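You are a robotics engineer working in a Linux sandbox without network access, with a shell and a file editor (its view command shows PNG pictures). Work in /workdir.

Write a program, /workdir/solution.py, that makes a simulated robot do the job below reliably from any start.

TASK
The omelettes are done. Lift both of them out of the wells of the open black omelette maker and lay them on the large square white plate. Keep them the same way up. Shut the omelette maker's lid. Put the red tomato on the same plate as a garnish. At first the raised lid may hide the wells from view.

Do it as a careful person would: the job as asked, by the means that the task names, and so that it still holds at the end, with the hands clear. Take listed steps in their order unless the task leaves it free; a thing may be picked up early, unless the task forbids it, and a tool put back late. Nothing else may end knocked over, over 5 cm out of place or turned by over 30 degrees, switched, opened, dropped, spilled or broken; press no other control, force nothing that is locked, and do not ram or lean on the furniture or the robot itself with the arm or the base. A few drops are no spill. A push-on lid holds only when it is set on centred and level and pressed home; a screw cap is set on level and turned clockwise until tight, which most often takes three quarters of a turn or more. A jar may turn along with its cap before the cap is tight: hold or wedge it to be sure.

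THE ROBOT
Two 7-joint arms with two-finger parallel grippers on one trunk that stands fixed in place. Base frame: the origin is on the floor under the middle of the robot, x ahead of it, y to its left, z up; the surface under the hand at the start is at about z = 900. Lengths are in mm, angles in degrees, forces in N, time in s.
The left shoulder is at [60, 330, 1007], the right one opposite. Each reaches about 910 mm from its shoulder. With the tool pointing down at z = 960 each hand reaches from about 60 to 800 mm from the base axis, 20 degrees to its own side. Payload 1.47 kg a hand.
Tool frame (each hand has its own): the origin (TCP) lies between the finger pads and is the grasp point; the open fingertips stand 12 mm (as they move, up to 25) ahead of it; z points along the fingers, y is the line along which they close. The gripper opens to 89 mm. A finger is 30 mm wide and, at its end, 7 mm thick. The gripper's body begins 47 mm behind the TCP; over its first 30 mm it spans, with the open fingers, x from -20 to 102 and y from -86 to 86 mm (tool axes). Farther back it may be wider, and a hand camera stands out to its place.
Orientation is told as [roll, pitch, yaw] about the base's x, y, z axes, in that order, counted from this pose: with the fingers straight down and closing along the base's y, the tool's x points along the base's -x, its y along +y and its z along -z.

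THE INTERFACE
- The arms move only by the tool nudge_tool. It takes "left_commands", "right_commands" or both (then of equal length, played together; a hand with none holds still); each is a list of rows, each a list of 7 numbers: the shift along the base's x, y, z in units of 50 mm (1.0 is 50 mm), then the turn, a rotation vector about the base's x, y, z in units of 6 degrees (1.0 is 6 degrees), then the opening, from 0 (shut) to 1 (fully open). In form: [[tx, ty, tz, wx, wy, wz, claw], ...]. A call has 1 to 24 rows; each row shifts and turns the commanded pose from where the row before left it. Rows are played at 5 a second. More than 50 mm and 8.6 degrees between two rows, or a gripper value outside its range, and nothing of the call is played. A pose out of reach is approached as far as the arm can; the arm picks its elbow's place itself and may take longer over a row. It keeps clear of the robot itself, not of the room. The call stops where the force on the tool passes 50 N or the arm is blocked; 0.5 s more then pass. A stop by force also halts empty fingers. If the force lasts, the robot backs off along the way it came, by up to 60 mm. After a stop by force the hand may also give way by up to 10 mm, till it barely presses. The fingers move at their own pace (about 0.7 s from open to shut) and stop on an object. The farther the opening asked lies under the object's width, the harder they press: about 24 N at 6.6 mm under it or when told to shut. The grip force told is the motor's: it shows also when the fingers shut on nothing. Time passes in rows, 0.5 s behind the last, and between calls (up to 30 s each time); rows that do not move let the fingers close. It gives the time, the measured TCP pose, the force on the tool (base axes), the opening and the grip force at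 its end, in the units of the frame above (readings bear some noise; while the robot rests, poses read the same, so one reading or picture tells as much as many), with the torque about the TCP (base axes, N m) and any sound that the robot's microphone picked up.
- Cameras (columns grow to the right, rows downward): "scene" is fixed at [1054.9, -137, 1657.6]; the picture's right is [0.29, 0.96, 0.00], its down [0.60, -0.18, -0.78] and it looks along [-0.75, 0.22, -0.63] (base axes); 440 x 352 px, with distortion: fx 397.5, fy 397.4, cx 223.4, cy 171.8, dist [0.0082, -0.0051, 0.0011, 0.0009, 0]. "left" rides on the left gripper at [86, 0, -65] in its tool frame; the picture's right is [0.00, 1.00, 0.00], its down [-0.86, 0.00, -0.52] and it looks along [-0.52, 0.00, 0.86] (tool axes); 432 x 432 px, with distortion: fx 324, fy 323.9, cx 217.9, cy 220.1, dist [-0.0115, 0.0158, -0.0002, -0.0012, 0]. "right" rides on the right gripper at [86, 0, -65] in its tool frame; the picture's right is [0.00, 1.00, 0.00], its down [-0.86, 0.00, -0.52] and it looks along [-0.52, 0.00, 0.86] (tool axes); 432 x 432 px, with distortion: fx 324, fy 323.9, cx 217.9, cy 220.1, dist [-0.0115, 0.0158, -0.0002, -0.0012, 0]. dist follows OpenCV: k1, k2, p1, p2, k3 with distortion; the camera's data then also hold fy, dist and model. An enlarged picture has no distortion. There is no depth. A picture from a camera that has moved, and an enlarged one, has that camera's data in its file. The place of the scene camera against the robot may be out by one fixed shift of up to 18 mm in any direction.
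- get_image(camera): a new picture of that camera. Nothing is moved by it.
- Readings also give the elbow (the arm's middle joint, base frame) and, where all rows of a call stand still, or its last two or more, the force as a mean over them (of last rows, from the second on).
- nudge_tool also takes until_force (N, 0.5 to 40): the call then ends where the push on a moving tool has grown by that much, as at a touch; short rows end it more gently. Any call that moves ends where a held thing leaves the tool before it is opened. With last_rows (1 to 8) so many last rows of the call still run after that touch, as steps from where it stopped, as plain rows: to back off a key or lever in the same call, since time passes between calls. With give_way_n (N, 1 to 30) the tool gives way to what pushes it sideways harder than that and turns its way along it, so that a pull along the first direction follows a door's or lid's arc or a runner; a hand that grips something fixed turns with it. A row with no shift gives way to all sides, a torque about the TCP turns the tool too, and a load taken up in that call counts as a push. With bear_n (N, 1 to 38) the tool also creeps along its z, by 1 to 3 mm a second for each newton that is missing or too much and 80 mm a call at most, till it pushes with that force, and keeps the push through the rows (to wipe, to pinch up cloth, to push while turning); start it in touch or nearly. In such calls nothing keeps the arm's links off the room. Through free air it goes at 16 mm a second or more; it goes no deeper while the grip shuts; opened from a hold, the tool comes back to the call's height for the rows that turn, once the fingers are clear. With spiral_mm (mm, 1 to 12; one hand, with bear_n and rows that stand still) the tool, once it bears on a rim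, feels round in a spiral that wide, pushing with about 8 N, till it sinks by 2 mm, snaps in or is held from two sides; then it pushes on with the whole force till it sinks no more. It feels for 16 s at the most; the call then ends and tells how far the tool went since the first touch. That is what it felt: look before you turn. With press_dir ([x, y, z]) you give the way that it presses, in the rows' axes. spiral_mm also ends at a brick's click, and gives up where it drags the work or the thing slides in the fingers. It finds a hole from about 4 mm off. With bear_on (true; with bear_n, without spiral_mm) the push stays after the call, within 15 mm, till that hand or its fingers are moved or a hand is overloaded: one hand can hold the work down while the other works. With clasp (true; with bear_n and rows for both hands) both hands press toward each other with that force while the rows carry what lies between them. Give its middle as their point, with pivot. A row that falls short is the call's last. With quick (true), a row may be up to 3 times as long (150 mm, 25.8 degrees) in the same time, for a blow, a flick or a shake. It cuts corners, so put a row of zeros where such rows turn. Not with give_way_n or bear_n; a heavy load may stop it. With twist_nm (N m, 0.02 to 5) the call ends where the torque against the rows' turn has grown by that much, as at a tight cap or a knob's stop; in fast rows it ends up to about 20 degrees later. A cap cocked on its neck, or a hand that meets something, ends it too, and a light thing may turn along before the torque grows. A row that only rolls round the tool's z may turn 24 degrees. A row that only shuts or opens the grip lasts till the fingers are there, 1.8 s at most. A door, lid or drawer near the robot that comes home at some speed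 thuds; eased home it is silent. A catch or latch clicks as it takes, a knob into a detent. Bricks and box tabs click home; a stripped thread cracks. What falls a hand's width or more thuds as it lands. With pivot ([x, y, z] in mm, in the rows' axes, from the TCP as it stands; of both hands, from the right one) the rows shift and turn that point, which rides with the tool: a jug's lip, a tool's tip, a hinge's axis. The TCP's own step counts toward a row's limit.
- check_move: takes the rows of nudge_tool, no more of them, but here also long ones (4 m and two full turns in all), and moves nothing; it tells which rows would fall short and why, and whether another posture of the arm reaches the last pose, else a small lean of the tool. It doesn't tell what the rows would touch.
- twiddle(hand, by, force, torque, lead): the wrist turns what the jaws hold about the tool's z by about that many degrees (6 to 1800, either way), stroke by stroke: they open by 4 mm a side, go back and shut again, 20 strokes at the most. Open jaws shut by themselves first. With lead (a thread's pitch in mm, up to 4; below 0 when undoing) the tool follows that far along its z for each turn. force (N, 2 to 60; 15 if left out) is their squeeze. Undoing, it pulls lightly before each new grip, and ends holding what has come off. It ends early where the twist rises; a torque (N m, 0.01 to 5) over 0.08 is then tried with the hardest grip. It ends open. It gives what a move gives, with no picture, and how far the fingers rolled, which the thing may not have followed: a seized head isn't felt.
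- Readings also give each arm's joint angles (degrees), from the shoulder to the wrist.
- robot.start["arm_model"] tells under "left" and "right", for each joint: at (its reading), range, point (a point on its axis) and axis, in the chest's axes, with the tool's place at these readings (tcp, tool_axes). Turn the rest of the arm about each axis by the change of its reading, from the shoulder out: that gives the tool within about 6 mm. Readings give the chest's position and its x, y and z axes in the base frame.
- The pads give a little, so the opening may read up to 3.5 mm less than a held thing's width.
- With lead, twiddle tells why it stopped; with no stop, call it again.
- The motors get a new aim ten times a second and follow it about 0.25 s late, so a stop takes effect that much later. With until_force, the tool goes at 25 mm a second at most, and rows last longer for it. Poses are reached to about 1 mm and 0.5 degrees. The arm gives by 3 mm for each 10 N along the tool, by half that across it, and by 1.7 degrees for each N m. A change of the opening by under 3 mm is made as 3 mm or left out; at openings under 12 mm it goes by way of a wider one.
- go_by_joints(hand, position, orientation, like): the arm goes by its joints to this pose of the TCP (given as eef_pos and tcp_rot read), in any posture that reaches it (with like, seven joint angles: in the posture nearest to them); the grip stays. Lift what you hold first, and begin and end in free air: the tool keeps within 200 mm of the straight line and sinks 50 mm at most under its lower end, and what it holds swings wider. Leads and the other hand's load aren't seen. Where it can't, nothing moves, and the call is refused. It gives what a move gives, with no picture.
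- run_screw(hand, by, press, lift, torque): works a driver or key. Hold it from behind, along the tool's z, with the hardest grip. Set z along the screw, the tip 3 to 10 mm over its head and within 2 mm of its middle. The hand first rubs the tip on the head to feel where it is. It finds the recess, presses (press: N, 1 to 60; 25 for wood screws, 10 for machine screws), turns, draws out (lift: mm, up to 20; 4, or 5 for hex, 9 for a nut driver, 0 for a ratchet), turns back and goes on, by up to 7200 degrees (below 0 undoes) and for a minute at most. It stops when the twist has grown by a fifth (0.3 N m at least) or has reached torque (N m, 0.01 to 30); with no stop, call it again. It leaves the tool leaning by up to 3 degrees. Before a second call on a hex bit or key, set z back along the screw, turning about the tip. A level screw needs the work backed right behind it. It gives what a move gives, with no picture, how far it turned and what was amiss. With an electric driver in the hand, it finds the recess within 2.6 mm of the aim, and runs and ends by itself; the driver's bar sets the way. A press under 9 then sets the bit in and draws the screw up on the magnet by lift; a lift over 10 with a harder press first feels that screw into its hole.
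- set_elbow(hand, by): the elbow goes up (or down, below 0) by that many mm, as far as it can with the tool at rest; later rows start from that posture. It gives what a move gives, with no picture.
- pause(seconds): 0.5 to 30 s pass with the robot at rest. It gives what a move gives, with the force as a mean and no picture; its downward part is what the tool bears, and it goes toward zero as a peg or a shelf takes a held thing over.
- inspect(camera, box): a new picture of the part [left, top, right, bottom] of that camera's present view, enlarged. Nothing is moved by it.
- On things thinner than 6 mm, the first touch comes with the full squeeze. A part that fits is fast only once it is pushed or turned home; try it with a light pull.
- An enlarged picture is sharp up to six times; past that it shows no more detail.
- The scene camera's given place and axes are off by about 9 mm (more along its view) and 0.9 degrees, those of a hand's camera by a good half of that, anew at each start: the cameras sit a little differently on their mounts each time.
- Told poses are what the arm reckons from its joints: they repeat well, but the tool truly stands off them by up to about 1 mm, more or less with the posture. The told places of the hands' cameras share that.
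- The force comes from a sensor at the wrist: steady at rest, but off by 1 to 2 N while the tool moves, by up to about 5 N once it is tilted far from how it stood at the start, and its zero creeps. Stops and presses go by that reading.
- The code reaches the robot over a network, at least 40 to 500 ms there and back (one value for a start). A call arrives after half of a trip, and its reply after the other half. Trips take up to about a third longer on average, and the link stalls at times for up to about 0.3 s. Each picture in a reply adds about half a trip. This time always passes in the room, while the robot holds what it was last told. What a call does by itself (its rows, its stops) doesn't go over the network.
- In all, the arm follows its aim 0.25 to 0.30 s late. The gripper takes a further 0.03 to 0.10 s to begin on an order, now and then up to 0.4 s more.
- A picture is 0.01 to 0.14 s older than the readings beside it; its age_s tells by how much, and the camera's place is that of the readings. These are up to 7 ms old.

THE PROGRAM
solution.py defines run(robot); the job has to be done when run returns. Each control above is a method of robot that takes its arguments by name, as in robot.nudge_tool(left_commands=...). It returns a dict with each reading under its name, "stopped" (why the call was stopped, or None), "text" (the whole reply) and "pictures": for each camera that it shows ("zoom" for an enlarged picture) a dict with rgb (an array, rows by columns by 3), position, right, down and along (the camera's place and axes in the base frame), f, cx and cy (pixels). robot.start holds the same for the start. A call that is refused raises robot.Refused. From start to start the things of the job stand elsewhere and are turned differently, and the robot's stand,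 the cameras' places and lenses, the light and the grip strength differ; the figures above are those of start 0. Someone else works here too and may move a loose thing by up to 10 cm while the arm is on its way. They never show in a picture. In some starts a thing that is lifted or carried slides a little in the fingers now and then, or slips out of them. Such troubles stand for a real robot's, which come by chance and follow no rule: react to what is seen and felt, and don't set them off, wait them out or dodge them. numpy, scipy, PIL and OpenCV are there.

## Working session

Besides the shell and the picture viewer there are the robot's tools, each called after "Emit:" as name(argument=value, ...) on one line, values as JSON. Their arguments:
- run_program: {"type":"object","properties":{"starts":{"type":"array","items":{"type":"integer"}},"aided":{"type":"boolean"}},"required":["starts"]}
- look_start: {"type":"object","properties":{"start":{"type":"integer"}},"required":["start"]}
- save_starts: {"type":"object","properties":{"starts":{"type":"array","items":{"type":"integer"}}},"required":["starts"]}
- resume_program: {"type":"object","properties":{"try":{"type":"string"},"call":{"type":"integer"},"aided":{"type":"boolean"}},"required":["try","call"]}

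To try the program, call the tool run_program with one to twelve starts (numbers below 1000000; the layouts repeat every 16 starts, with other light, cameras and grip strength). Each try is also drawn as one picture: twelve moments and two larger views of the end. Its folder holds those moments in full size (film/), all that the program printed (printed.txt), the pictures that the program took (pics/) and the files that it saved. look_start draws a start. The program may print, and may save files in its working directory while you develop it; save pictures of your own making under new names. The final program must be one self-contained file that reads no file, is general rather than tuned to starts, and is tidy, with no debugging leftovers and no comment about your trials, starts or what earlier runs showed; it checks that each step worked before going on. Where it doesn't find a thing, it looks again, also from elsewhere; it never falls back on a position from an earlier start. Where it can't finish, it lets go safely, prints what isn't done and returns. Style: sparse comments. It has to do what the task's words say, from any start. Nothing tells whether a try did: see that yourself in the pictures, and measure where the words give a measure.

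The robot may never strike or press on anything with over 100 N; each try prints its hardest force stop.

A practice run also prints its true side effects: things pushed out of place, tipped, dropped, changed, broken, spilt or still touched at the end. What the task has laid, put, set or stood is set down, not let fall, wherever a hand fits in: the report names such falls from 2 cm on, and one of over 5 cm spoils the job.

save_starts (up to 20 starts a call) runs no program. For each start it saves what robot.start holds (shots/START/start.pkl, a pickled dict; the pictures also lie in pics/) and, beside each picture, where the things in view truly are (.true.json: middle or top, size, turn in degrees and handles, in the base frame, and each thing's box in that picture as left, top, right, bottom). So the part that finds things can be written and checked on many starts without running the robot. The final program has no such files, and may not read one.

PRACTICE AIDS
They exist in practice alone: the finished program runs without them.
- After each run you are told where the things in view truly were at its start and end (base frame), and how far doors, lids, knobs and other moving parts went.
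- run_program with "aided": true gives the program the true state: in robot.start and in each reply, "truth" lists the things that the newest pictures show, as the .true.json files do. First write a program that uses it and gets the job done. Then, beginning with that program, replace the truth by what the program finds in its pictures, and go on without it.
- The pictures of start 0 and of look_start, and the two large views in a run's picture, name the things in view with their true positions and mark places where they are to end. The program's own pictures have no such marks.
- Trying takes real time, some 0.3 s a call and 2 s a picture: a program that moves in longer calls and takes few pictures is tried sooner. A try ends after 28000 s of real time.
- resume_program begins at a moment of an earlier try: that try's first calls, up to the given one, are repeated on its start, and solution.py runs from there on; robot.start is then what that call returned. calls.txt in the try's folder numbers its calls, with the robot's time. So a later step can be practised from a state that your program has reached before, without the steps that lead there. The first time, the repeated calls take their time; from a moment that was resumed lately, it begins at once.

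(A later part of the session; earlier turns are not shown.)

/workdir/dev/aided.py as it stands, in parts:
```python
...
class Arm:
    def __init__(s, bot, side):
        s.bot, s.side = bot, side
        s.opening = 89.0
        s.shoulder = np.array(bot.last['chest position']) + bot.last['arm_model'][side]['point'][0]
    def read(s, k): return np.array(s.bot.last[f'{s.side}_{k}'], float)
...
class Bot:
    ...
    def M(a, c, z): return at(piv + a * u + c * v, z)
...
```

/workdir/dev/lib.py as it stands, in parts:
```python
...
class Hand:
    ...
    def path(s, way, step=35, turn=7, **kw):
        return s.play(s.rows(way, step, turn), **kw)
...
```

Emit:
run_program(starts=[11,1,2,3,4,5], aided=true)

```text
start 11: the program ran to its end; ended at 173 s after 110 calls; force stops 0; side effects: none; picture: runs/016_start11/film.png
truly, at the start (base frame, mm): omelette middle [525.0, 162.0, 948.0]; square dinner plate middle [396.0, -34.0, 915.0], turned 89.0 degrees; omelette middle [548.0, 262.0, 948.0]; omelette maker lid middle [439.0, 233.0, 1038.0], turned to 99.0 degrees (shut 0.0, open 99.0); tomato middle [518.0, -374.0, 934.0]; small whisk middle [377.0, -379.0, 982.0], turned 91.0 degrees; measuring jug middle [396.0, -365.0, 941.0], turned -112.0 degrees; omelette maker switch middle [419.0, 238.0, 1032.0], turned to -11.0 degrees (shut -11.0, open 11.0); spinach leaf middle [521.0, -215.0, 984.0], turned 131.0 degrees; spinach leaf middle [496.0, -177.0, 979.0], turned -167.0 degrees; spinach leaf middle [504.0, -203.0, 968.0], turned -20.0 degrees; spinach leaf middle [532.0, -244.0, 970.0], turned 97.0 degrees; spinach leaf middle [539.0, -227.0, 977.0], turned 142.0 degrees; spinach leaf middle [516.0, -230.0, 958.0], turned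 164.0 degrees; spinach leaf middle [509.0, -184.0, 975.0], turned -8.0 degrees; spinach leaf middle [555.0, -231.0, 984.0], turned 132.0 degrees
truly, at the end (base frame, mm): omelette middle [413.0, -70.0, 919.0]; square dinner plate middle [396.0, -34.0, 915.0], turned 89.0 degrees; omelette middle [413.0, 1.0, 919.0]; omelette maker lid middle [554.0, 209.0, 970.0], turned to -0.0 degrees (shut 0.0, open 99.0); tomato middle [354.0, -35.0, 942.0]; omelette maker switch middle [552.0, 209.0, 991.0], turned to -11.0 degrees (shut -11.0, open 11.0); small whisk middle [377.0, -379.0, 982.0], turned 91.0 degrees; parsley bunch middle [516.0, 443.0, 962.0], turned 90.0 degrees; leaf-shaped mat middle [495.0, 408.0, 901.0], its own corners [[711.0, 250.0, 902.0], [646.0, 491.0, 901.0], [405.0, 595.0, 901.0], [375.0, 243.0, 901.0]], 100% lying open; omelette maker cord middle [422.0, 527.0, 917.0]; measuring jug middle [396.0, -365.0, 941.0], turned -112.0 degrees; omelette maker middle [571.0, 205.0, 932.0], turned 77.0 degrees; spinach leaf middle [496.0, -177.0, 979.0], turned -167.0 degrees; spinach leaf middle [521.0, -215.0, 984.0], turned 131.0 degrees; spinach leaf middle [504.0, -203.0, 968.0], turned -20.0 degrees; spinach leaf middle [509.0, -184.0, 975.0], turned -8.0 degrees
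truly, parts that move: omelette maker lid turns from 0 (shut) to 99 (open) degrees: 99 at the start, -0 to 99 on the way, -0 at the end; omelette maker switch turns from -11 (shut) to 11 (open) degrees: -11 at the start, -11 to -11 on the way, -11 at the end
88.8 g 0.1 q [  75.  -54.  -16.  106.   -7.  113. -114.]
overview 13.9 [ 534.   213.5 1059.6] F [ 0.1 -0.1  0. ] w 88.8 g 0.2 q [  4.   1.  10. 100.  -0.  78.   1.]
low 17.7 [525.3 162.9 983.5] F [0.2 0.  0.7] w 55.9 g 0.0 q [  8.   4.  12. 109.  -1.  66.  43.]
tip 938.9 [-0.4 -0.8  7.3] 4.0 28.1
   !! off by 5.1 None [523.2 162.8 994.1] [525.         162.         998.77225575]
lift 41.0 [523.2 162.8 994.1] F [ 0.   0.2 -0.4] w 27.6 g 3.2 q [  8.   4.  12. 108.  -1.  69.  43.]
over 44.4 [414.  -70.2 970.9] F [ 0.3  0.3 -0.1] w 27.6 g 2.9 q [ 27.  13.  24. 102.  -6.  66.  73.]
down tip 913.1
[([413.0, -71.0, 919.0], 933.0), ([548.0, 262.0, 948.0], 960.0)]
low 57.7 [548.3 261.9 983.9] F [0.  0.2 0. ] w 55.7 g 0.0 q [  0.   4.   8. 110.  -1.  67. -39.]
tip 939.5 [1.3 1.4 6.3] 3.7 27.6
   !! off by 5.0 None [546.6 261.8 994. ] [548.         262.         998.77225575]
lift 76.2 [546.6 261.8 994. ] F [-0.1  0.  -0.4] w 27.1 g 2.2 q [  0.   4.   8. 108.  -0.  69. -40.]
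over 79.8 [413.9   1.9 970.7] F [-0.2  0.1 -0.2] w 27.1 g 2.5 q [ 21.   3.  23. 114.  -1.  64.  24.]
down tip 913.6
[([413.0, -71.0, 919.0], 933.0), ([412.0, 1.0, 920.0], 933.0)]
ready 99.8 [ 382.1  247.  1188.1] F [ 1.2 -0.6 -1.4] w 49.2 g 0.0 q [ 23. -67.  -4. 153. -14.  40. -77.]
pinch 104.2 [ 419.8  237.6 1160.6] F [ 1.2 -1.5 -2.4] w 25.9 g 27.8 q [ 22. -59.  -6. 155. -16.  30. -77.]
80 [-2.   2.3  1.7] 27.6 [ 22. -42.  -8. 146. -17.  22. -77.]
60 [ 0.8 -0.2  3.4] 26.4 [ 23. -27.  -9. 140. -17.  12. -76.]
   !! off by 4.8 None [ 606.6  196.3 1103. ] [ 605.40170009  195.83672781 1098.42673338]
40 [ 4.3 -0.2  7.7] 26.4 [ 23. -13. -11. 135. -16.   3. -76.]
   !! off by 4.2 None [ 646.6  187.3 1044.4] [ 644.44501932  186.98154201 1040.86520574]
20 [5.4 0.  5.6] 27.1 [ 29.   1. -16. 121.  -2.  19. -88.]
   !! off by 3.9 None [ 659.   184.6 1011.1] [ 656.47480033  184.25313807 1008.12800782]
10 [ 6.2 -0.5  4.6] 27.1 [ 28.   8. -15. 112.   3.  31. -91.]
landed 5.3
   heard 118.7 : thud
lid -0.0
tom1 142.3 [ 518.1 -373.4 1039. ] F [ 0.1  0.1 -0.4] w 88.8 g 0.1 q [ 64.  -9. -65. 109.  -8.  76.  -8.]
   76 76.1 0.1
   73 72.7 0.0
   70 70.1 0.1
   67 67.2 1.5
   64 65.3 5.6
tlift 156.5 [ 517.7 -374.3 1059.8] F [-0.1  0.1 -2.4] w 65.3 g 6.3 q [ 64. -10. -64. 106.  -9.  78.  -8.]
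   ** moved tomato [518.0, -374.0, 934.0] [354.0, -34.0, 968.0]
tdown 165.9 [354.6 -33.4 949.2] F [-0.1 -0.1 -1.2] w 65.3 g 5.7 q [ 90. -12. -42. 129.  -9.  60. -38.]
   ** moved tomato [354.0, -34.0, 968.0] [354.0, -35.0, 942.0]

start 1: the program ran to its end; ended at 149 s after 110 calls; force stops 0; side effects: none; picture: runs/016_start1/film.png
truly, at the start (base frame, mm): omelette middle [575.0, 112.0, 948.0]; square dinner plate middle [446.0, -84.0, 915.0], turned 89.0 degrees; omelette middle [598.0, 212.0, 948.0]; omelette maker lid middle [489.0, 184.0, 1038.0], turned to 99.0 degrees (shut 0.0, open 99.0); tomato middle [387.0, -262.0, 934.0]; omelette maker switch middle [469.0, 188.0, 1032.0], turned to -11.0 degrees (shut -11.0, open 11.0); spinach leaf middle [546.0, -227.0, 979.0], turned -167.0 degrees; spinach leaf middle [559.0, -234.0, 975.0], turned -8.0 degrees; spinach leaf middle [564.0, -235.0, 970.0], turned -38.0 degrees; spinach leaf middle [553.0, -229.0, 954.0], turned 68.0 degrees; spinach leaf middle [554.0, -253.0, 968.0], turned -20.0 degrees; spinach leaf middle [571.0, -265.0, 984.0], turned 131.0 degrees; spinach leaf middle [595.0, -229.0, 988.0], turned -95.0 degrees; spinach leaf middle [578.0, -203.0, 958.0], turned -119.0 degrees; spinach leaf middle [588.0, -239.0, 978.0], turned -87.0 degrees; spinach leaf middle [599.0, -209.0, 971.0], turned 100.0 degrees
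truly, at the end (base frame, mm): omelette middle [463.0, -120.0, 919.0]; square dinner plate middle [446.0, -84.0, 915.0], turned 89.0 degrees; omelette middle [463.0, -50.0, 919.0]; omelette maker lid middle [603.0, 158.0, 970.0], turned to -0.0 degrees (shut 0.0, open 99.0); tomato middle [404.0, -83.0, 942.0]; omelette maker switch middle [601.0, 159.0, 991.0], turned to -11.0 degrees (shut -11.0, open 11.0); parsley bunch middle [565.0, 393.0, 962.0], turned 90.0 degrees; small whisk middle [427.0, -429.0, 982.0], turned 91.0 degrees; omelette maker cord middle [472.0, 478.0, 917.0]; leaf-shaped mat middle [545.0, 358.0, 901.0], its own corners [[760.0, 200.0, 902.0], [696.0, 441.0, 901.0], [455.0, 545.0, 901.0], [425.0, 193.0, 901.0]], 100% lying open; measuring jug middle [447.0, -415.0, 941.0], turned -112.0 degrees; omelette maker middle [620.0, 154.0, 932.0], turned 76.0 degrees; spinach leaf middle [546.0, -227.0, 979.0], turned -167.0 degrees; spinach leaf middle [571.0, -265.0, 984.0], turned 131.0 degrees; spinach leaf middle [554.0, -253.0, 968.0], turned -20.0 degrees; spinach leaf middle [559.0, -234.0, 975.0], turned -8.0 degrees
truly, parts that move: omelette maker lid turns from 0 (shut) to 99 (open) degrees: 99 at the start, -0 to 99 on the way, -0 at the end; omelette maker switch turns from -11 (shut) to 11 (open) degrees: -11 at the start, -11 to -11 on the way, -11 at the end
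274.3 1259.5] F [ 0.5  0.1 -0.5] w 88.8 g 0.0 q [  35.  -43.  -15.  102.    4.  114. -150.]
overview 12.8 [ 584.   164.1 1060.4] F [-0.1  0.2  0.3] w 88.8 g 0.0 q [12. 14.  6. 84. -2. 82.  6.]
low 16.1 [574.7 112.  983.5] F [0.1 0.1 0. ] w 56.1 g 0.1 q [19. 16.  5. 94. -2. 70. 46.]
tip 938.9 [-1.1 -0.2  6.9] 2.7 28.4
   !! off by 4.3 None [574.1 112.4 994.6] [575.         112.         998.77225575]
lift 33.6 [574.1 112.4 994.6] F [ 0.1  0.  -0.5] w 28.4 g 2.8 q [19. 17.  5. 91. -1. 73. 46.]
over 36.9 [ 463.9 -120.4  970.3] F [ 0.   0.2 -0.5] w 28.4 g 3.0 q [39. 27. 12. 80. -6. 73. 72.]
down tip 913.7
[([464.0, -120.0, 919.0], 933.0), ([598.0, 213.0, 948.0], 960.0)]
low 49.1 [598.6 213.3 984.3] F [0.1 0.  0.3] w 55.4 g 0.1 q [  4.  15.   9.  95.  -3.  70. -34.]
tip 938.7 [0.8 1.2 7.6] 3.3 28.1
   !! off by 5.7 None [595.8 212.5 993.5] [598.         213.         998.77225575]
lift 65.7 [595.8 212.5 993.5] F [-0.2  0.2 -1.1] w 27.7 g 2.2 q [  4.  15.   9.  94.  -3.  72. -33.]
over 69.1 [464.4 -47.6 971.1] F [ 0.1  0.4 -1.1] w 27.7 g 2.4 q [29. 16. 16. 96. -5. 68. 26.]
down tip 914.0
[([464.0, -120.0, 919.0], 933.0), ([463.0, -49.0, 920.0], 933.0)]
ready 87.9 [ 432.2  198.  1187.9] F [-0.8  0.4 -0.7] w 51.5 g 0.1 q [ 16. -52.   4. 148.  -5.  29. -80.]
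pinch 91.2 [ 469.5  189.6 1161. ] F [-1.1 -0.2 -0.1] w 26.1 g 27.3 q [ 15. -44.   4. 148.  -6.  20. -79.]
80 [-1.9  1.3  0.6] 27.7 [ 13. -28.   5. 138.  -7.  16. -78.]
60 [1.4 0.9 2.4] 26.4 [ 10. -14.   7. 130. -11.  10. -76.]
   !! off by 4.0 None [ 656.5  146.3 1102.1] [ 655.09026461  145.49406097 1098.42673338]
40 [5.2 2.  6.9] 26.4 [  4.  -1.  11. 122. -22.   4. -67.]
   !! off by 5.2 None [ 697.   137.4 1045. ] [ 694.04508802  136.25735026 1040.86520574]
20 [ 8.8 -0.3  4.7] 27.1 [  4.  12.  14. 107. -13.  22. -76.]
10 [ 5.6 -0.4  1.8] 27.1 [  4.  20.  15.  96. -11.  36. -79.]
landed 6.5
   heard 105.2 : thud
   !! off by 3.1 None [ 684.7  138.4 1044.8] [ 686.52700879  138.42899517 1042.29758007]
lid -0.0
tom1 124.7 [ 388.1 -261.4 1039.7] F [0.2 0.1 0.3] w 88.8 g 0.0 q [ 15. -28.  -3. 131.  -1.  77. -77.]
   76 75.9 0.0
   73 72.9 0.0
   70 70.0 0.0
   67 67.3 0.5
   64 65.3 5.4
tlift 136.0 [ 386.9 -261.6  984.5] F [-0.1  0.2 -2. ] w 65.3 g 5.0 q [ 15. -27.  -3. 140.  -2.  68. -77.]
   ** moved tomato [387.0, -262.0, 934.0] [405.0, -82.0, 968.0]
tdown 142.7 [404.4 -83.2 948.8] F [ 0.3  0.2 -0.3] w 65.3 g 4.5 q [ 24.  -8.  12. 128.   2.  59. -56.]
   ** moved tomato [404.0, -82.0, 969.0] [404.0, -83.0, 942.0]

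start 2: the program ran to its end; ended at 153 s after 110 calls; force stops 0; side effects: none; picture: runs/016_start2/film.png
truly, at the start (base frame, mm): omelette middle [575.0, 112.0, 948.0]; square dinner plate middle [446.0, -84.0, 915.0], turned 89.0 degrees; omelette middle [598.0, 212.0, 948.0]; omelette maker lid middle [489.0, 184.0, 1038.0], turned to 99.0 degrees (shut 0.0, open 99.0); tomato middle [352.0, -271.0, 934.0]; omelette maker switch middle [469.0, 188.0, 1032.0], turned to -11.0 degrees (shut -11.0, open 11.0); spinach leaf middle [546.0, -227.0, 979.0], turned -167.0 degrees; spinach leaf middle [559.0, -234.0, 975.0], turned -8.0 degrees; spinach leaf middle [564.0, -235.0, 970.0], turned -38.0 degrees; spinach leaf middle [553.0, -229.0, 954.0], turned 68.0 degrees; spinach leaf middle [554.0, -253.0, 968.0], turned -20.0 degrees; spinach leaf middle [571.0, -265.0, 984.0], turned 131.0 degrees; spinach leaf middle [595.0, -229.0, 988.0], turned -95.0 degrees; spinach leaf middle [578.0, -203.0, 958.0], turned -119.0 degrees; spinach leaf middle [588.0, -239.0, 978.0], turned -87.0 degrees; spinach leaf middle [599.0, -209.0, 971.0], turned 100.0 degrees
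truly, at the end (base frame, mm): omelette middle [463.0, -120.0, 919.0]; square dinner plate middle [446.0, -84.0, 915.0], turned 89.0 degrees; omelette middle [464.0, -50.0, 920.0]; omelette maker lid middle [602.0, 158.0, 970.0], turned to -0.0 degrees (shut 0.0, open 99.0); tomato middle [403.0, -85.0, 942.0]; omelette maker switch middle [600.0, 159.0, 991.0], turned to -11.0 degrees (shut -11.0, open 11.0); parsley bunch middle [565.0, 393.0, 962.0], turned 90.0 degrees; small whisk middle [427.0, -429.0, 982.0], turned 91.0 degrees; leaf-shaped mat middle [545.0, 358.0, 901.0], its own corners [[761.0, 200.0, 902.0], [696.0, 441.0, 901.0], [455.0, 545.0, 901.0], [424.0, 193.0, 901.0]], 100% lying open; omelette maker cord middle [472.0, 477.0, 917.0]; measuring jug middle [447.0, -415.0, 941.0], turned -112.0 degrees; omelette maker middle [619.0, 154.0, 932.0], turned 77.0 degrees; spinach leaf middle [546.0, -227.0, 979.0], turned -167.0 degrees; spinach leaf middle [571.0, -265.0, 984.0], turned 131.0 degrees; spinach leaf middle [554.0, -253.0, 968.0], turned -20.0 degrees; spinach leaf middle [559.0, -234.0, 975.0], turned -8.0 degrees
truly, parts that move: omelette maker lid turns from 0 (shut) to 99 (open) degrees: 99 at the start, -0 to 99 on the way, -0 at the end; omelette maker switch turns from -11 (shut) to 11 (open) degrees: -11 at the start, -11 to -11 on the way, -11 at the end
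obs 1.9 [ 256.4 -274.4 1259.1] F [ 0.1  0.  -0.2] w 88.8 g 0.1 q [  35.  -43.  -15.  102.    4.  114. -150.]
overview 12.6 [ 584.1  163.3 1060.2] F [-0.1  0.   0.2] w 88.8 g 0.1 q [18. 14. -1. 84.  0. 82.  5.]
low 15.9 [575.8 111.9 984.1] F [-0.1  0.   0.1] w 55.9 g 0.1 q [24. 17. -2. 92.  0. 71. 45.]
tip 938.2 [-0.3 -0.2  6.2] 2.9 28.9
   !! off by 4.3 None [574.5 112.3 994.5] [575.         112.         998.77225575]
lift 39.1 [574.5 112.3 994.5] F [-0.1  0.1 -0.6] w 28.9 g 2.7 q [24. 17. -2. 91.  0. 73. 45.]
over 42.4 [ 464.  -120.6  970.5] F [ 0.   0.  -0.8] w 28.9 g 2.6 q [43. 27.  7. 80. -3. 73. 70.]
down tip 912.7
[([463.0, -120.0, 919.0], 933.0), ([598.0, 212.0, 948.0], 960.0)]
low 54.4 [598.6 211.8 983.7] F [-0.1  0.   0.2] w 55.6 g 0.1 q [  9.  15.   4.  95.  -2.  70. -34.]
tip 937.8 [-1.8 -0.6  6.6] 4.2 25.9
   !! off by 4.2 None [597.5 212.1 994.6] [598.         212.         998.77225575]
lift 72.2 [597.5 212.1 994.6] F [ 0.1 -0.2 -0.7] w 25.7 g 2.9 q [  9.  15.   4.  94.  -1.  72. -35.]
over 75.5 [464.  -47.8 969.6] F [ 0.   0.1 -0.6] w 25.7 g 2.6 q [33. 16. 12. 96. -3. 68. 26.]
down tip 912.3
[([463.0, -120.0, 919.0], 933.0), ([464.0, -49.0, 920.0], 934.0)]
ready 94.0 [ 431.3  197.1 1190. ] F [ 0.  -0.2  0. ] w 51.6 g 0.1 q [ 18. -52.   3. 148.  -9.  30. -76.]
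pinch 98.2 [ 469.4  187.4 1160.3] F [ 0.1 -0.5 -1.2] w 25.9 g 27.7 q [ 17. -43.   3. 148. -10.  21. -75.]
80 [-1.1  1.8  2.4] 27.5 [ 15. -28.   3. 138. -11.  16. -75.]
60 [1.2 0.4 2.5] 26.5 [ 12. -14.   5. 130. -14.  10. -73.]
40 [2.6 1.  5.6] 26.7 [  7.  -1.   8. 122. -24.   4. -64.]
20 [2.4 0.4 2.9] 27.3 [  6.  12.  12. 107. -13.  22. -75.]
10 [4.  0.  2.7] 27.3 [  6.  20.  13.  96. -11.  35. -78.]
landed 4.1
   heard 111.5 : thud
lid -0.0
tom1 130.3 [ 352.3 -270.2 1039.2] F [-0.5  0.1  0.2] w 88.8 g 0.0 q [ 12. -36.   0. 137.  -0.  79. -78.]
   76 75.9 0.0
   73 72.9 0.0
   70 69.9 0.0
   67 67.5 1.2
   64 65.6 5.3
tlift 140.9 [ 351.5 -271.6  984.3] F [-0.4  0.  -2. ] w 65.6 g 5.2 q [ 11. -35.   0. 146.   0.  70. -79.]
   ** moved tomato [352.0, -271.0, 934.0] [404.0, -84.0, 967.0]
tdown 147.2 [404.9 -83.2 949.4] F [-0.7  0.  -0.3] w 65.6 g 5.4 q [ 19.  -8.  16. 128.   2.  60. -56.]
   ** moved tomato [404.0, -84.0, 967.0] [403.0, -85.0, 942.0]

start 3: the program ran to its end; ended at 144 s after 110 calls; force stops 0; side effects: none; picture: runs/016_start3/film.png
truly, at the start (base frame, mm): omelette middle [625.0, 112.0, 948.0]; square dinner plate middle [496.0, -84.0, 915.0], turned 88.0 degrees; omelette middle [648.0, 212.0, 948.0]; omelette maker lid middle [539.0, 184.0, 1038.0], turned to 99.0 degrees (shut 0.0, open 99.0); tomato middle [438.0, -264.0, 934.0]; omelette maker switch middle [519.0, 188.0, 1032.0], turned to -11.0 degrees (shut -11.0, open 11.0); spinach leaf middle [596.0, -227.0, 979.0], turned -167.0 degrees; spinach leaf middle [609.0, -234.0, 975.0], turned -8.0 degrees
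truly, at the end (base frame, mm): omelette middle [514.0, -121.0, 919.0]; square dinner plate middle [496.0, -84.0, 915.0], turned 88.0 degrees; omelette middle [512.0, -49.0, 919.0]; omelette maker lid middle [654.0, 160.0, 970.0], turned to -0.0 degrees (shut 0.0, open 99.0); tomato middle [453.0, -85.0, 942.0]; omelette maker switch middle [652.0, 160.0, 991.0], turned to -11.0 degrees (shut -11.0, open 11.0); parsley bunch middle [615.0, 393.0, 962.0], turned 90.0 degrees; small whisk middle [477.0, -429.0, 982.0], turned 91.0 degrees; omelette maker cord middle [522.0, 478.0, 917.0]; leaf-shaped mat middle [596.0, 358.0, 901.0], its own corners [[811.0, 200.0, 902.0], [746.0, 441.0, 901.0], [505.0, 544.0, 901.0], [477.0, 192.0, 901.0]], 100% lying open; measuring jug middle [497.0, -415.0, 941.0], turned -112.0 degrees; omelette maker middle [671.0, 155.0, 932.0], turned 77.0 degrees; spinach leaf middle [596.0, -227.0, 979.0], turned -167.0 degrees; spinach leaf middle [621.0, -265.0, 984.0], turned 131.0 degrees; spinach leaf middle [604.0, -253.0, 968.0], turned -20.0 degrees; spinach leaf middle [609.0, -234.0, 975.0], turned -8.0 degrees
truly, parts that move: omelette maker lid turns from 0 (shut) to 99 (open) degrees: 99 at the start, -0 to 99 on the way, -0 at the end; omelette maker switch turns from -11 (shut) to 11 (open) degrees: -11 at the start, -11 to -11 on the way, -11 at the end
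obs 1.8 [ 306.3 -273.8 1259.7] F [0.1 0.5 0. ] w 88.9 g 0.0 q [  37.  -36.  -20.   98.    3.  111. -153.]
overview 12.9 [ 633.9  163.1 1059.4] F [-0.1 -0.1 -0.2] w 88.9 g 0.0 q [ 32.  28. -24.  67.  11.  88.  -2.]
low 16.0 [625.5 112.1 983.6] F [-0.5 -0.1  0.1] w 56.2 g 0.1 q [ 42.  30. -29.  78.  15.  77.  34.]
tip 939.0 [-0.8 -0.5  6.4] 3.7 28.5
   !! off by 4.4 None [623.5 113.4 994.9] [625.         112.         998.77225575]
lift 33.4 [623.5 113.4 994.9] F [-0.3  0.1 -0.5] w 28.5 g 2.9 q [ 42.  29. -29.  77.  14.  78.  35.]
over 36.7 [ 513.7 -120.9  970.3] F [-0.1  0.2 -0.9] w 28.5 g 3.9 q [ 58.  37. -21.  66.  13.  79.  59.]
down tip 913.7
[([514.0, -121.0, 919.0], 933.0), ([648.0, 213.0, 948.0], 960.0)]
low 48.4 [648.7 212.7 984.3] F [-0.2  0.2  0.2] w 56.6 g 0.1 q [ 26.  27. -19.  80.   9.  75. -42.]
tip 939.4 [0.2 0.4 6.8] 2.8 29.2
   !! off by 5.9 None [646.5 212.8 993.1] [648.         213.         998.77225575]
lift 65.4 [646.5 212.8 993.1] F [ 0.  -0.1 -0.7] w 28.9 g 2.9 q [ 25.  26. -19.  79.   8.  76. -41.]
over 68.7 [513.9 -47.1 970.7] F [ 0.   0.2 -0.7] w 28.9 g 1.9 q [ 51.  24. -14.  86.   6.  71.  16.]
down tip 914.5
[([514.0, -121.0, 919.0], 933.0), ([512.0, -49.0, 920.0], 933.0)]
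ready 86.8 [ 482.2  197.4 1188.6] F [ 0.1 -0.3 -0.5] w 48.8 g 0.0 q [ 30. -42. -10. 142. -28.  27. -64.]
pinch 90.0 [ 519.2  188.9 1160.5] F [-0.8 -0.3 -0.1] w 26.1 g 27.6 q [ 29. -33. -12. 141. -29.  18. -64.]
80 [-1.9 -0.2 -0.9] 27.7 [ 32. -19. -16. 130. -26.  16. -66.]
60 [ 1.  -0.8  0.5] 26.5 [ 35.  -5. -20. 120. -18.  10. -72.]
   !! off by 3.2 None [ 706.5  147.  1101.4] [ 705.40170009  146.83672781 1098.42673338]
40 [ 3.3 -1.1  4.8] 26.9 [ 33.   8. -18. 113.  -4.   5. -83.]
20 [ 4.5 -0.9  2.4] 27.3 [ 26.  22. -12.  94.   4.  25. -89.]
10 [ 6.5 -0.8  1.9] 27.3 [ 24.  30. -10.  82.   5.  39. -90.]
landed 5.6
   heard 102.9 : thud
lid -0.0
tom1 120.7 [ 437.7 -263.9 1039.1] F [ 0.4  0.4 -0.8] w 88.9 g 0.0 q [ 22. -19. -10. 124.  -4.  75. -77.]
   76 76.0 0.1
   73 72.9 0.0
   70 69.8 0.0
   67 67.5 1.7
   64 65.5 5.9
tlift 131.5 [ 437.7 -264.6  984.4] F [ 0.2  0.3 -2.5] w 65.1 g 4.9 q [ 21. -17. -10. 132.  -3.  66. -77.]
   ** moved tomato [438.0, -264.0, 934.0] [454.0, -84.0, 969.0]
tdown 138.1 [454.4 -83.8 948.4] F [ 0.1  0.4 -0.9] w 65.1 g 5.5 q [ 30.   0.   2. 120.   0.  60. -58.]
   ** moved tomato [454.0, -84.0, 969.0] [453.0, -85.0, 942.0]

start 4: the program ran to its end; ended at 160 s after 110 calls; force stops 0; side effects: none; picture: runs/016_start4/film.png
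truly, at the start (base frame, mm): omelette middle [575.0, 162.0, 948.0]; square dinner plate middle [446.0, -34.0, 915.0], turned 89.0 degrees; omelette middle [598.0, 262.0, 948.0]; omelette maker lid middle [489.0, 234.0, 1038.0], turned to 99.0 degrees (shut 0.0, open 99.0); tomato middle [352.0, -222.0, 934.0]; omelette maker switch middle [469.0, 238.0, 1032.0], turned to -11.0 degrees (shut -11.0, open 11.0); spinach leaf middle [546.0, -177.0, 979.0], turned -167.0 degrees; spinach leaf middle [559.0, -184.0, 975.0], turned -8.0 degrees; spinach leaf middle [595.0, -179.0, 988.0], turned -95.0 degrees; spinach leaf middle [564.0, -185.0, 970.0], turned -38.0 degrees; spinach leaf middle [571.0, -215.0, 984.0], turned 131.0 degrees; spinach leaf middle [553.0, -179.0, 954.0], turned 68.0 degrees; spinach leaf middle [554.0, -203.0, 968.0], turned -20.0 degrees; spinach leaf middle [578.0, -153.0, 958.0], turned -119.0 degrees; spinach leaf middle [599.0, -159.0, 971.0], turned 100.0 degrees; spinach leaf middle [606.0, -156.0, 975.0], turned 150.0 degrees
truly, at the end (base frame, mm): omelette middle [463.0, -70.0, 919.0]; square dinner plate middle [446.0, -34.0, 915.0], turned 89.0 degrees; omelette middle [470.0, -4.0, 920.0]; omelette maker lid middle [599.0, 209.0, 970.0], turned to -0.0 degrees (shut 0.0, open 99.0); tomato middle [402.0, -34.0, 942.0]; omelette maker switch middle [597.0, 210.0, 991.0], turned to -11.0 degrees (shut -11.0, open 11.0); parsley bunch middle [565.0, 443.0, 962.0], turned 90.0 degrees; small whisk middle [427.0, -379.0, 982.0], turned 91.0 degrees; leaf-shaped mat middle [545.0, 409.0, 901.0], its own corners [[760.0, 250.0, 902.0], [696.0, 491.0, 901.0], [455.0, 595.0, 901.0], [423.0, 244.0, 901.0]], 100% lying open;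 omelette maker cord middle [470.0, 529.0, 917.0]; omelette maker middle [616.0, 205.0, 932.0], turned 77.0 degrees; measuring jug middle [447.0, -365.0, 941.0], turned -112.0 degrees; spinach leaf middle [546.0, -177.0, 979.0], turned -167.0 degrees; spinach leaf middle [571.0, -215.0, 984.0], turned 131.0 degrees; spinach leaf middle [554.0, -203.0, 968.0], turned -20.0 degrees; spinach leaf middle [559.0, -184.0, 975.0], turned -8.0 degrees
truly, parts that move: omelette maker lid turns from 0 (shut) to 99 (open) degrees: 99 at the start, -0 to 99 on the way, -0 at the end; omelette maker switch turns from -11 (shut) to 11 (open) degrees: -11 at the start, -11 to -11 on the way, -11 at the end
1 -0.2  0. ] w 88.8 g 0.0 q [ 43.  14. -36.  87.   8.  81.  -6.]
low 17.5 [575.  161.3 984.1] F [0.  0.1 0.3] w 56.1 g 0.0 q [ 49.  16. -36.  97.  10.  70.  34.]
tip 938.7 [-1.3 -0.4  6.7] 3.6 28.8
   !! off by 3.6 None [574.8 163.  995.3] [575.         162.         998.77225575]
lift 36.8 [574.8 163.  995.3] F [-0.1  0.1 -0.3] w 28.8 g 2.9 q [ 48.  16. -35.  96.  10.  72.  34.]
over 40.4 [462.5 -70.6 970.6] F [ 0.  -0.3 -0.5] w 28.8 g 2.6 q [ 66.  21. -26.  92.   9.  70.  59.]
down tip 914.9
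[([463.0, -70.0, 919.0], 933.0), ([598.0, 262.0, 948.0], 960.0)]
low 53.3 [598.6 262.9 983.8] F [0.1 0.  0.7] w 55.6 g 0.0 q [ 34.  15. -31.  97.   8.  70. -46.]
tip 939.8 [-1.4 -1.2  6.4] 2.1 28.8
   !! off by 3.3 None [598.5 262.4 995.5] [598.         262.         998.77225575]
lift 70.8 [598.5 262.4 995.5] F [-0.1  0.2 -0.4] w 28.8 g 2.8 q [ 34.  15. -30.  95.   8.  72. -46.]
over 74.6 [461.3   2.8 970.5] F [-0.1 -0.2 -0.3] w 28.3 g 1.1 q [ 56.   9. -18. 106.   3.  65.  17.]
   !! off by 0.6 stopped in row 1 (left hand): the held thing left the tool; the commanded pose is now the measured one [464.3   2.5 966.8] [464.           2.         966.77225575]
down tip 926.7
[([463.0, -70.0, 919.0], 933.0), ([470.0, -4.0, 920.0], 934.0)]
ready 92.9 [ 430.4  245.5 1188.3] F [-0.3 -0.2  0.2] w 49.1 g 0.1 q [ 47. -61. -22. 146. -46.  44. -56.]
pinch 97.1 [ 468.1  237.8 1161. ] F [-0.3 -1.  -0.7] w 26.0 g 28.2 q [ 48. -53. -28. 147. -51.  34. -53.]
80 [-2.   2.7  2.7] 27.5 [ 52. -38. -34. 137. -51.  26. -53.]
60 [1.2 1.3 4. ] 26.5 [ 57. -22. -43. 129. -47.  15. -55.]
   !! off by 6.1 None [ 655.   196.3 1104.5] [ 654.46999458  196.13938897 1098.42673338]
40 [5.3 0.2 9.6] 26.5 [ 72.  -7. -61. 125. -28.   4. -67.]
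   !! off by 3.4 None [ 695.   187.5 1043.9] [ 693.53272     187.37020572 1040.86520574]
20 [ 7.3 -0.3  4.6] 27.3 [  66.   16.  -57.  109.   30.   24. -111.]
10 [8.7 0.  3.9] 27.3 [  58.   26.  -54.   99.   34.   38. -111.]
landed 5.2
   heard 111.9 : thud
lid -0.0
tom1 134.1 [ 351.7 -221.4 1039.5] F [0.  0.1 0.1] w 88.8 g 0.0 q [  6. -34.  11. 135.   6.  79. -76.]
   76 76.0 0.1
   73 72.9 0.1
   70 69.9 0.0
   67 67.2 1.6
   64 65.1 5.4
tlift 146.6 [ 351.6 -222.2  984.5] F [ 0.1  0.1 -2.1] w 64.9 g 5.1 q [  5. -33.  13. 144.   7.  69. -77.]
   ** moved tomato [352.0, -222.0, 934.0] [403.0, -33.0, 968.0]
tdown 153.6 [403.7 -33.9 949.5] F [ 0.   0.1 -0.2] w 64.9 g 5.2 q [ 10.  -2.  30. 122.   1.  60. -50.]
   ** moved tomato [403.0, -33.0, 967.0] [402.0, -34.0, 942.0]

start 5: the program ran to its end; ended at 167 s after 110 calls; force stops 0; side effects: none; picture: runs/016_start5/film.png
truly, at the start (base frame, mm): omelette middle [625.0, 112.0, 948.0]; square dinner plate middle [496.0, -85.0, 915.0], turned 89.0 degrees; omelette middle [648.0, 212.0, 948.0]; omelette maker lid middle [539.0, 183.0, 1038.0], turned to 99.0 degrees (shut 0.0, open 99.0); tomato middle [415.0, -267.0, 934.0]; omelette maker switch middle [519.0, 188.0, 1032.0], turned to -11.0 degrees (shut -11.0, open 11.0); spinach leaf middle [596.0, -227.0, 979.0], turned -167.0 degrees; omelette maker middle [670.0, 154.0, 933.0], turned 77.0 degrees; spinach leaf middle [609.0, -234.0, 975.0], turned -8.0 degrees; spinach leaf middle [603.0, -229.0, 954.0], turned 68.0 degrees; spinach leaf middle [604.0, -253.0, 968.0], turned -20.0 degrees
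truly, at the end (base frame, mm): omelette middle [513.0, -122.0, 919.0]; square dinner plate middle [496.0, -84.0, 915.0], turned 89.0 degrees; omelette middle [512.0, -49.0, 919.0]; omelette maker lid middle [649.0, 160.0, 970.0], turned to -0.0 degrees (shut 0.0, open 99.0); tomato middle [453.0, -85.0, 942.0]; omelette maker switch middle [647.0, 161.0, 991.0], turned to -11.0 degrees (shut -11.0, open 11.0); parsley bunch middle [615.0, 393.0, 962.0], turned 90.0 degrees; small whisk middle [477.0, -429.0, 982.0], turned 91.0 degrees; leaf-shaped mat middle [595.0, 358.0, 901.0], its own corners [[810.0, 200.0, 902.0], [746.0, 441.0, 901.0], [505.0, 545.0, 901.0], [474.0, 194.0, 901.0]], 100% lying open; omelette maker cord middle [520.0, 479.0, 917.0]; omelette maker middle [666.0, 156.0, 932.0], turned 77.0 degrees; measuring jug middle [496.0, -415.0, 941.0], turned -112.0 degrees; spinach leaf middle [596.0, -227.0, 979.0], turned -167.0 degrees; spinach leaf middle [621.0, -265.0, 984.0], turned 131.0 degrees; spinach leaf middle [604.0, -253.0, 968.0], turned -20.0 degrees; spinach leaf middle [609.0, -234.0, 975.0], turned -8.0 degrees
truly, parts that move: omelette maker lid turns from 0 (shut) to 99 (open) degrees: 99 at the start, -0 to 99 on the way, -0 at the end; omelette maker switch turns from -11 (shut) to 11 (open) degrees: -11 at the start, -11 to -11 on the way, -11 at the end
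obs 1.9 [ 306.1 -274.9 1260.2] F [-0.1 -0.1  0. ] w 88.8 g 0.0 q [  36.  -36.  -19.   98.    3.  111. -154.]
overview 14.0 [ 634.2  162.1 1059.2] F [0.1 0.  0.1] w 88.8 g 0.0 q [ 27.  27. -16.  67.   7.  87.  -0.]
low 18.4 [625.  111.2 984. ] F [ 0.2 -0.3 -0.1] w 56.1 g 0.1 q [ 35.  28. -19.  78.   9.  76.  38.]
tip 938.2 [0.  0.  7.2] 4.3 27.9
   !! off by 4.4 None [624.8 112.4 994.4] [625.         112.         998.77225575]
lift 37.9 [624.8 112.4 994.4] F [ 0.2 -0.1 -0.8] w 27.6 g 3.2 q [ 34.  28. -18.  76.   8.  78.  38.]
over 41.5 [ 513.5 -121.   971.2] F [ 0.1  0.  -0.8] w 27.6 g 2.9 q [ 52.  36. -11.  67.   7.  78.  62.]
down tip 913.5
[([513.0, -122.0, 919.0], 934.0), ([648.0, 212.0, 948.0], 960.0)]
low 55.8 [647.8 212.1 983.8] F [0.  0.  0.1] w 55.5 g 0.2 q [ 16.  26.  -6.  80.   3.  74. -38.]
tip 938.9 [0.6 1.6 6.5] 3.8 26.7
   !! off by 6.1 None [646.3 210.8 993. ] [648.         212.         998.77225575]
lift 74.8 [646.3 210.8 993. ] F [ 0.4  0.1 -1.1] w 26.4 g 2.6 q [ 16.  26.  -6.  78.   3.  77. -38.]
over 78.8 [514.3 -48.8 970.7] F [-0.3 -0.1 -0.5] w 26.4 g 2.4 q [41. 24. -2. 85.  0. 71. 20.]
down tip 912.1
[([513.0, -122.0, 919.0], 933.0), ([512.0, -49.0, 920.0], 933.0)]
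ready 99.7 [ 480.9  196.5 1187.1] F [-0.1  0.6 -0.1] w 49.2 g 0.0 q [ 20. -41.  -1. 143. -13.  24. -75.]
pinch 103.4 [ 518.1  188.4 1161.2] F [-0.5  0.2  0.2] w 26.1 g 28.0 q [ 19. -33.  -1. 142. -14.  17. -74.]
80 [-1.7  0.1 -0.3] 27.6 [ 19. -19.  -2. 130. -14.  14. -74.]
60 [ 1.6 -0.4  1.5] 26.4 [ 18.  -5.  -2. 121. -15.   9. -74.]
   !! off by 3.7 None [ 705.   146.8 1102. ] [ 704.40170009  145.83672781 1098.42673338]
40 [4.5 0.1 5.5] 26.7 [ 17.   8.  -3. 112. -16.   5. -73.]
20 [ 7.  -0.1  3.2] 27.3 [ 13.  21.   4.  95.  -7.  25. -82.]
10 [ 8.5 -1.1  2.2] 27.3 [ 12.  29.   4.  82.  -6.  39. -83.]
landed 5.3
   heard 118.4 : thud
lid -0.0
tom1 139.3 [ 415.2 -266.7 1038.8] F [ 0.2 -0.2 -0.1] w 88.8 g 0.0 q [ 18. -23.  -7. 127.  -3.  76. -78.]
   76 75.9 0.0
   73 72.9 0.1
   70 69.9 0.1
   67 67.2 1.4
   64 65.7 6.6
tlift 152.3 [ 415.  -267.   984.4] F [-0.1  0.1 -2. ] w 65.1 g 5.7 q [ 18. -22.  -7. 136.  -3.  66. -78.]
   ** moved tomato [415.0, -267.0, 934.0] [454.0, -84.0, 968.0]
tdown 159.7 [454.6 -84.1 949. ] F [-0.2  0.1 -0.7] w 65.1 g 6.2 q [ 26.   0.   6. 120.  -0.  60. -58.]
   ** moved tomato [454.0, -84.0, 968.0] [453.0, -85.0, 942.0]
```

```bash
cd /workdir; cat > dev/geo.py <<'EOF'
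import numpy as np, cv2, pickle, glob, math
def load(n, s=None):
    d=sorted(glob.glob(f'/workdir/runs/{int(n):03d}_*' if s is None else f'/workdir/runs/{int(n):03d}_start{s}'))[0]
    return pickle.load(open(d+'/pics.pkl','rb'))
def project(p,X):
    X=np.asarray(X,float)-p['position']
    z=X@p['along']; x=X@p['right']/z; y=X@p['down']/z
    d=p.get('dist')
    if d is not None:
        k1,k2,p1,p2,k3=d; r=x*x+y*y; k=1+r*(k1+r*(k2+r*k3))
        x,y=x*k+2*p1*x*y+p2*(r+2*x*x), y*k+p1*(r+2*y*y)+2*p2*x*y
    return np.stack([p['cx']+p['f']*x,p['cy']+p.get('fy',p['f'])*y],-1)
def rays(p,uv):
    uv=np.asarray(uv,float).reshape(-1,1,2)
    K=np.array([[p['f'],0,p['cx']],[0,p.get('fy',p['f']),p['cy']],[0,0,1]])
    d=p.get('dist'); n=cv2.undistortPoints(uv,K,None if d is None else np.asarray(d,float))[:,0]
    return n[:,:1]*p['right']+n[:,1:]*p['down']+p['along']
def onz(p,uv,z):
    r=rays(p,uv); return p['position']+r*((z-p['position'][2])/r[:,2:])
def ortho(p,o,ex,ey,w,h,s):
    g=np.stack(np.meshgrid(np.arange(int(w*s))/s,np.arange(int(h*s))/s),-1)
    X=np.asarray(o)+g[...,:1]*ex+g[...,1:]*ey
    m=project(p,X).astype(np.float32)
    return cv2.remap(p['rgb'],m[...,0],m[...,1],cv2.INTER_CUBIC)
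def tri(obs):
    A=np.zeros((3,3));b=np.zeros(3)
    for p,uv in obs:
        r=rays(p,uv)[0]; r/=np.linalg.norm(r); M=np.eye(3)-np.outer(r,r); A+=M;b+=M@p['position']
    return np.linalg.solve(A,b)
def sheet(items,H,W=1400,out='/workdir/dev/v.png'):
    ims=[]
    for n,im in items:
        if im.ndim==2: im=np.dstack([im]*3)
        im=im[:,:,::-1].astype(np.uint8)
        im=cv2.resize(im,(int(im.shape[1]*H/im.shape[0]),H),interpolation=cv2.INTER_AREA if H<im.shape[0] else cv2.INTER_CUBIC)
        im=np.ascontiguousarray(im); cv2.putText(im,str(n),(3,14),0,0.5,(0,0,255),1); ims.append(im)
    rows=[[]]
    for im in ims:
        if rows[-1] and sum(i.shape[1] for i in rows[-1])+im.shape[1]>W: rows.append([])
        rows[-1].append(im)
    rows=[np.hstack(r) for r in rows]; w=max(r.shape[1] for r in rows)
    cv2.imwrite(out,np.vstack([np.pad(r,((0,0),(0,w-r.shape[1]),(0,0))) for r in rows]))
EOF
cat > dev/show.py <<'EOF'
import sys; sys.path.insert(0,'/workdir/dev')
from geo import *
# show.py RUN:START[,START..] HEIGHT names
r,_,ss=sys.argv[1].partition(':'); items=[]
for s in (ss.split(',') if ss else [None]):
    P=load(r,s)
    items+=[(f'{s} {n}',P[n]['rgb']) for n in sys.argv[3:] if n in P]
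sheet(items,int(sys.argv[2]))
EOF
python dev/show.py 16:1 280 start_left start_right obs0 behind0 turn turned overview Ahover Alow Alift Aover Aobs Aplaced Bhover Bobs Bplaced behind1 obs1 ready shut2
```

```text
(no output)
```

View /workdir/dev/v.png

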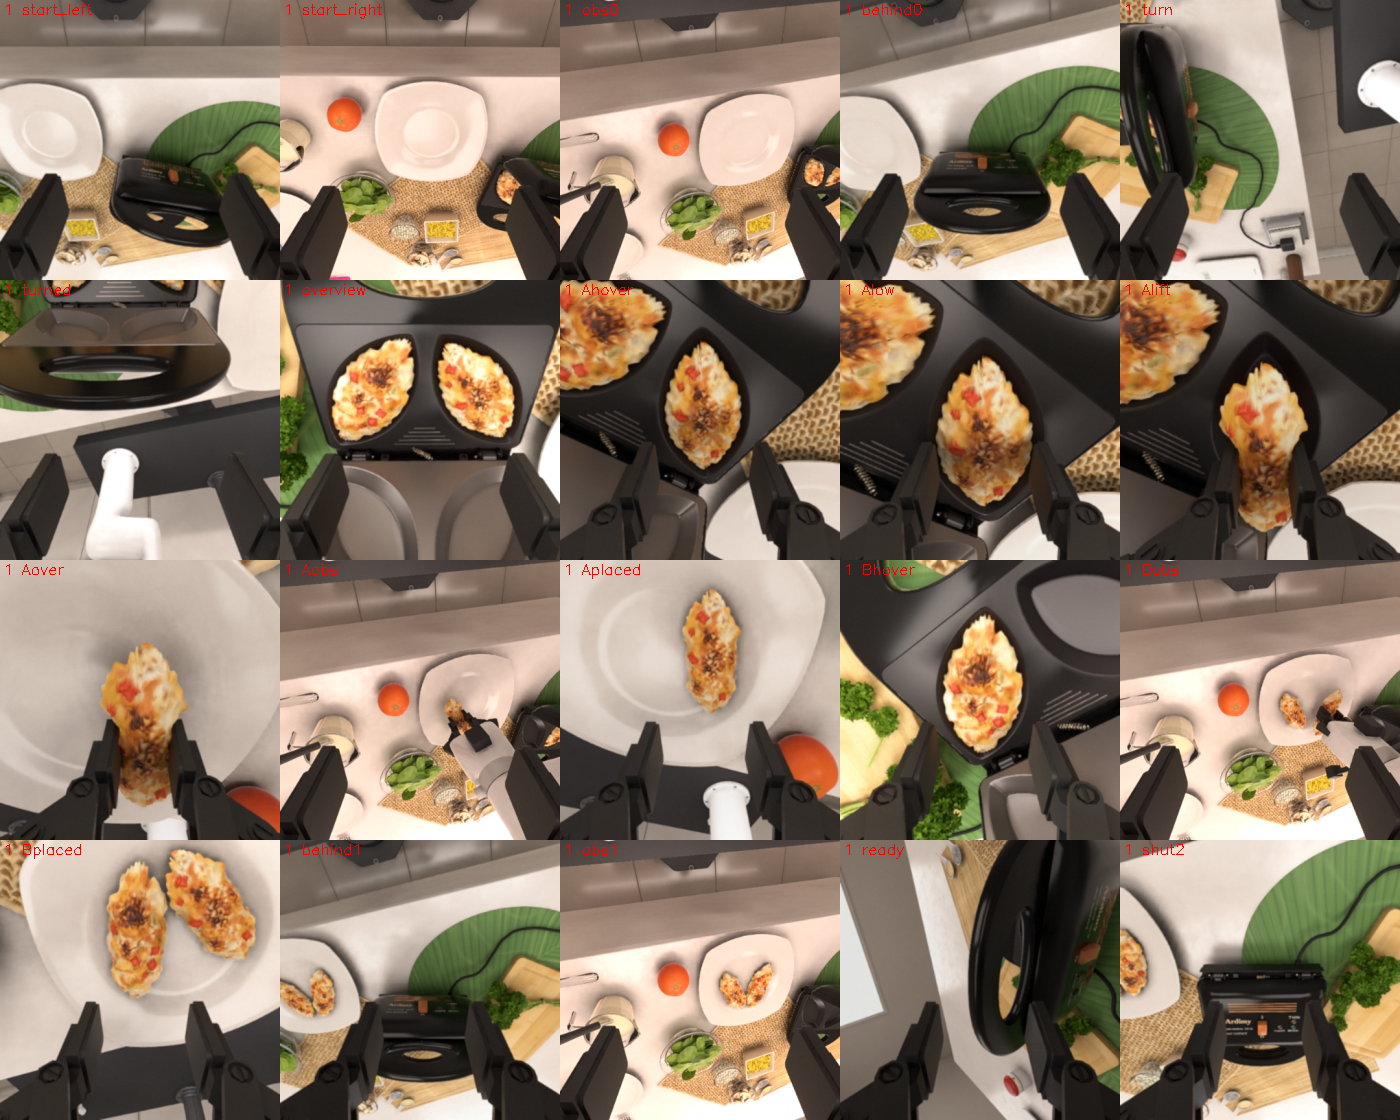

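Emit:
save_starts(starts=[16,17,18,19,20,21,22,23,24,25,26,27,28,29,30,31])

```text
shots/16: start.pkl, pics/000_scene.true.json, pics/000_right.true.json, pics/000_left.true.json
shots/17: start.pkl, pics/000_scene.true.json, pics/000_right.true.json, pics/000_left.true.json
shots/18: start.pkl, pics/000_scene.true.json, pics/000_right.true.json, pics/000_left.true.json
shots/19: start.pkl, pics/000_scene.true.json, pics/000_right.true.json, pics/000_left.true.json
shots/20: start.pkl, pics/000_scene.true.json, pics/000_right.true.json, pics/000_left.true.json
shots/21: start.pkl, pics/000_scene.true.json, pics/000_right.true.json, pics/000_left.true.json
shots/22: start.pkl, pics/000_scene.true.json, pics/000_right.true.json, pics/000_left.true.json
shots/23: start.pkl, pics/000_scene.true.json, pics/000_right.true.json, pics/000_left.true.json
shots/24: start.pkl, pics/000_scene.true.json, pics/000_right.true.json, pics/000_left.true.json
shots/25: start.pkl, pics/000_scene.true.json, pics/000_right.true.json, pics/000_left.true.json
shots/26: start.pkl, pics/000_scene.true.json, pics/000_right.true.json, pics/000_left.true.json
shots/27: start.pkl, pics/000_scene.true.json, pics/000_right.true.json, pics/000_left.true.json
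shots/28: start.pkl, pics/000_scene.true.json, pics/000_right.true.json, pics/000_left.true.json
shots/29: start.pkl, pics/000_scene.true.json, pics/000_right.true.json, pics/000_left.true.json
shots/30: start.pkl, pics/000_scene.true.json, pics/000_right.true.json, pics/000_left.true.json
shots/31: start.pkl, pics/000_scene.true.json, pics/000_right.true.json, pics/000_left.true.json
```

```bash
cd /workdir; cat > dev/t3.py <<'EOF'
import sys; sys.path.insert(0,'/workdir/dev')
from geo import *
from scipy.spatial.transform import Rotation as Rot
DOWN=np.diag([-1.,1,-1])
items=[]
for r,s in [(16,1),(16,4)]:
    P=load(r,s)
    im=np.max([P[n]['rgb'] for n in ['start_left','behind0','turn','turned']],0)
    p=P['start_left']; st=p['state']; R=Rot.from_euler('xyz',st['left_tcp_rot'],degrees=True).as_matrix()@DOWN; t=np.array(st['left_eef_pos'])
    print(R.T@(p['position']-t), R.T@p['along'], p['f'],p['cx'],p['cy'])
    im=(255*(im/255.)**0.6).astype(np.uint8)
    big=cv2.resize(im,None,fx=3,fy=3,interpolation=cv2.INTER_CUBIC)
    w=st['left_width']; tip=math.sqrt(55**2-(w/2-9)**2)-30
    for sg in(-1,1):
        for x in(-15,15):
            for y in(w/2,w/2+7):
                for z in (tip,tip-30):
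                    q=project(p,t+R@[x,sg*y,z]); cv2.circle(big,tuple(((q+.5)*3-.5).round().astype(int)),3,(255,0,0) if z==tip else (0,255,0),-1)
    items.append((s,big[700:]))
sheet(items,596)
EOF
python dev/t3.py
```

```text
[ 86.78960507  -0.84832944 -64.25157422] [-0.51740983  0.00109435  0.85580435] 324.0 217.9 220.1
[ 85.5   0.3 -64.2] [-0.5169  0.0019  0.856 ] 324.0 217.9 220.1
```

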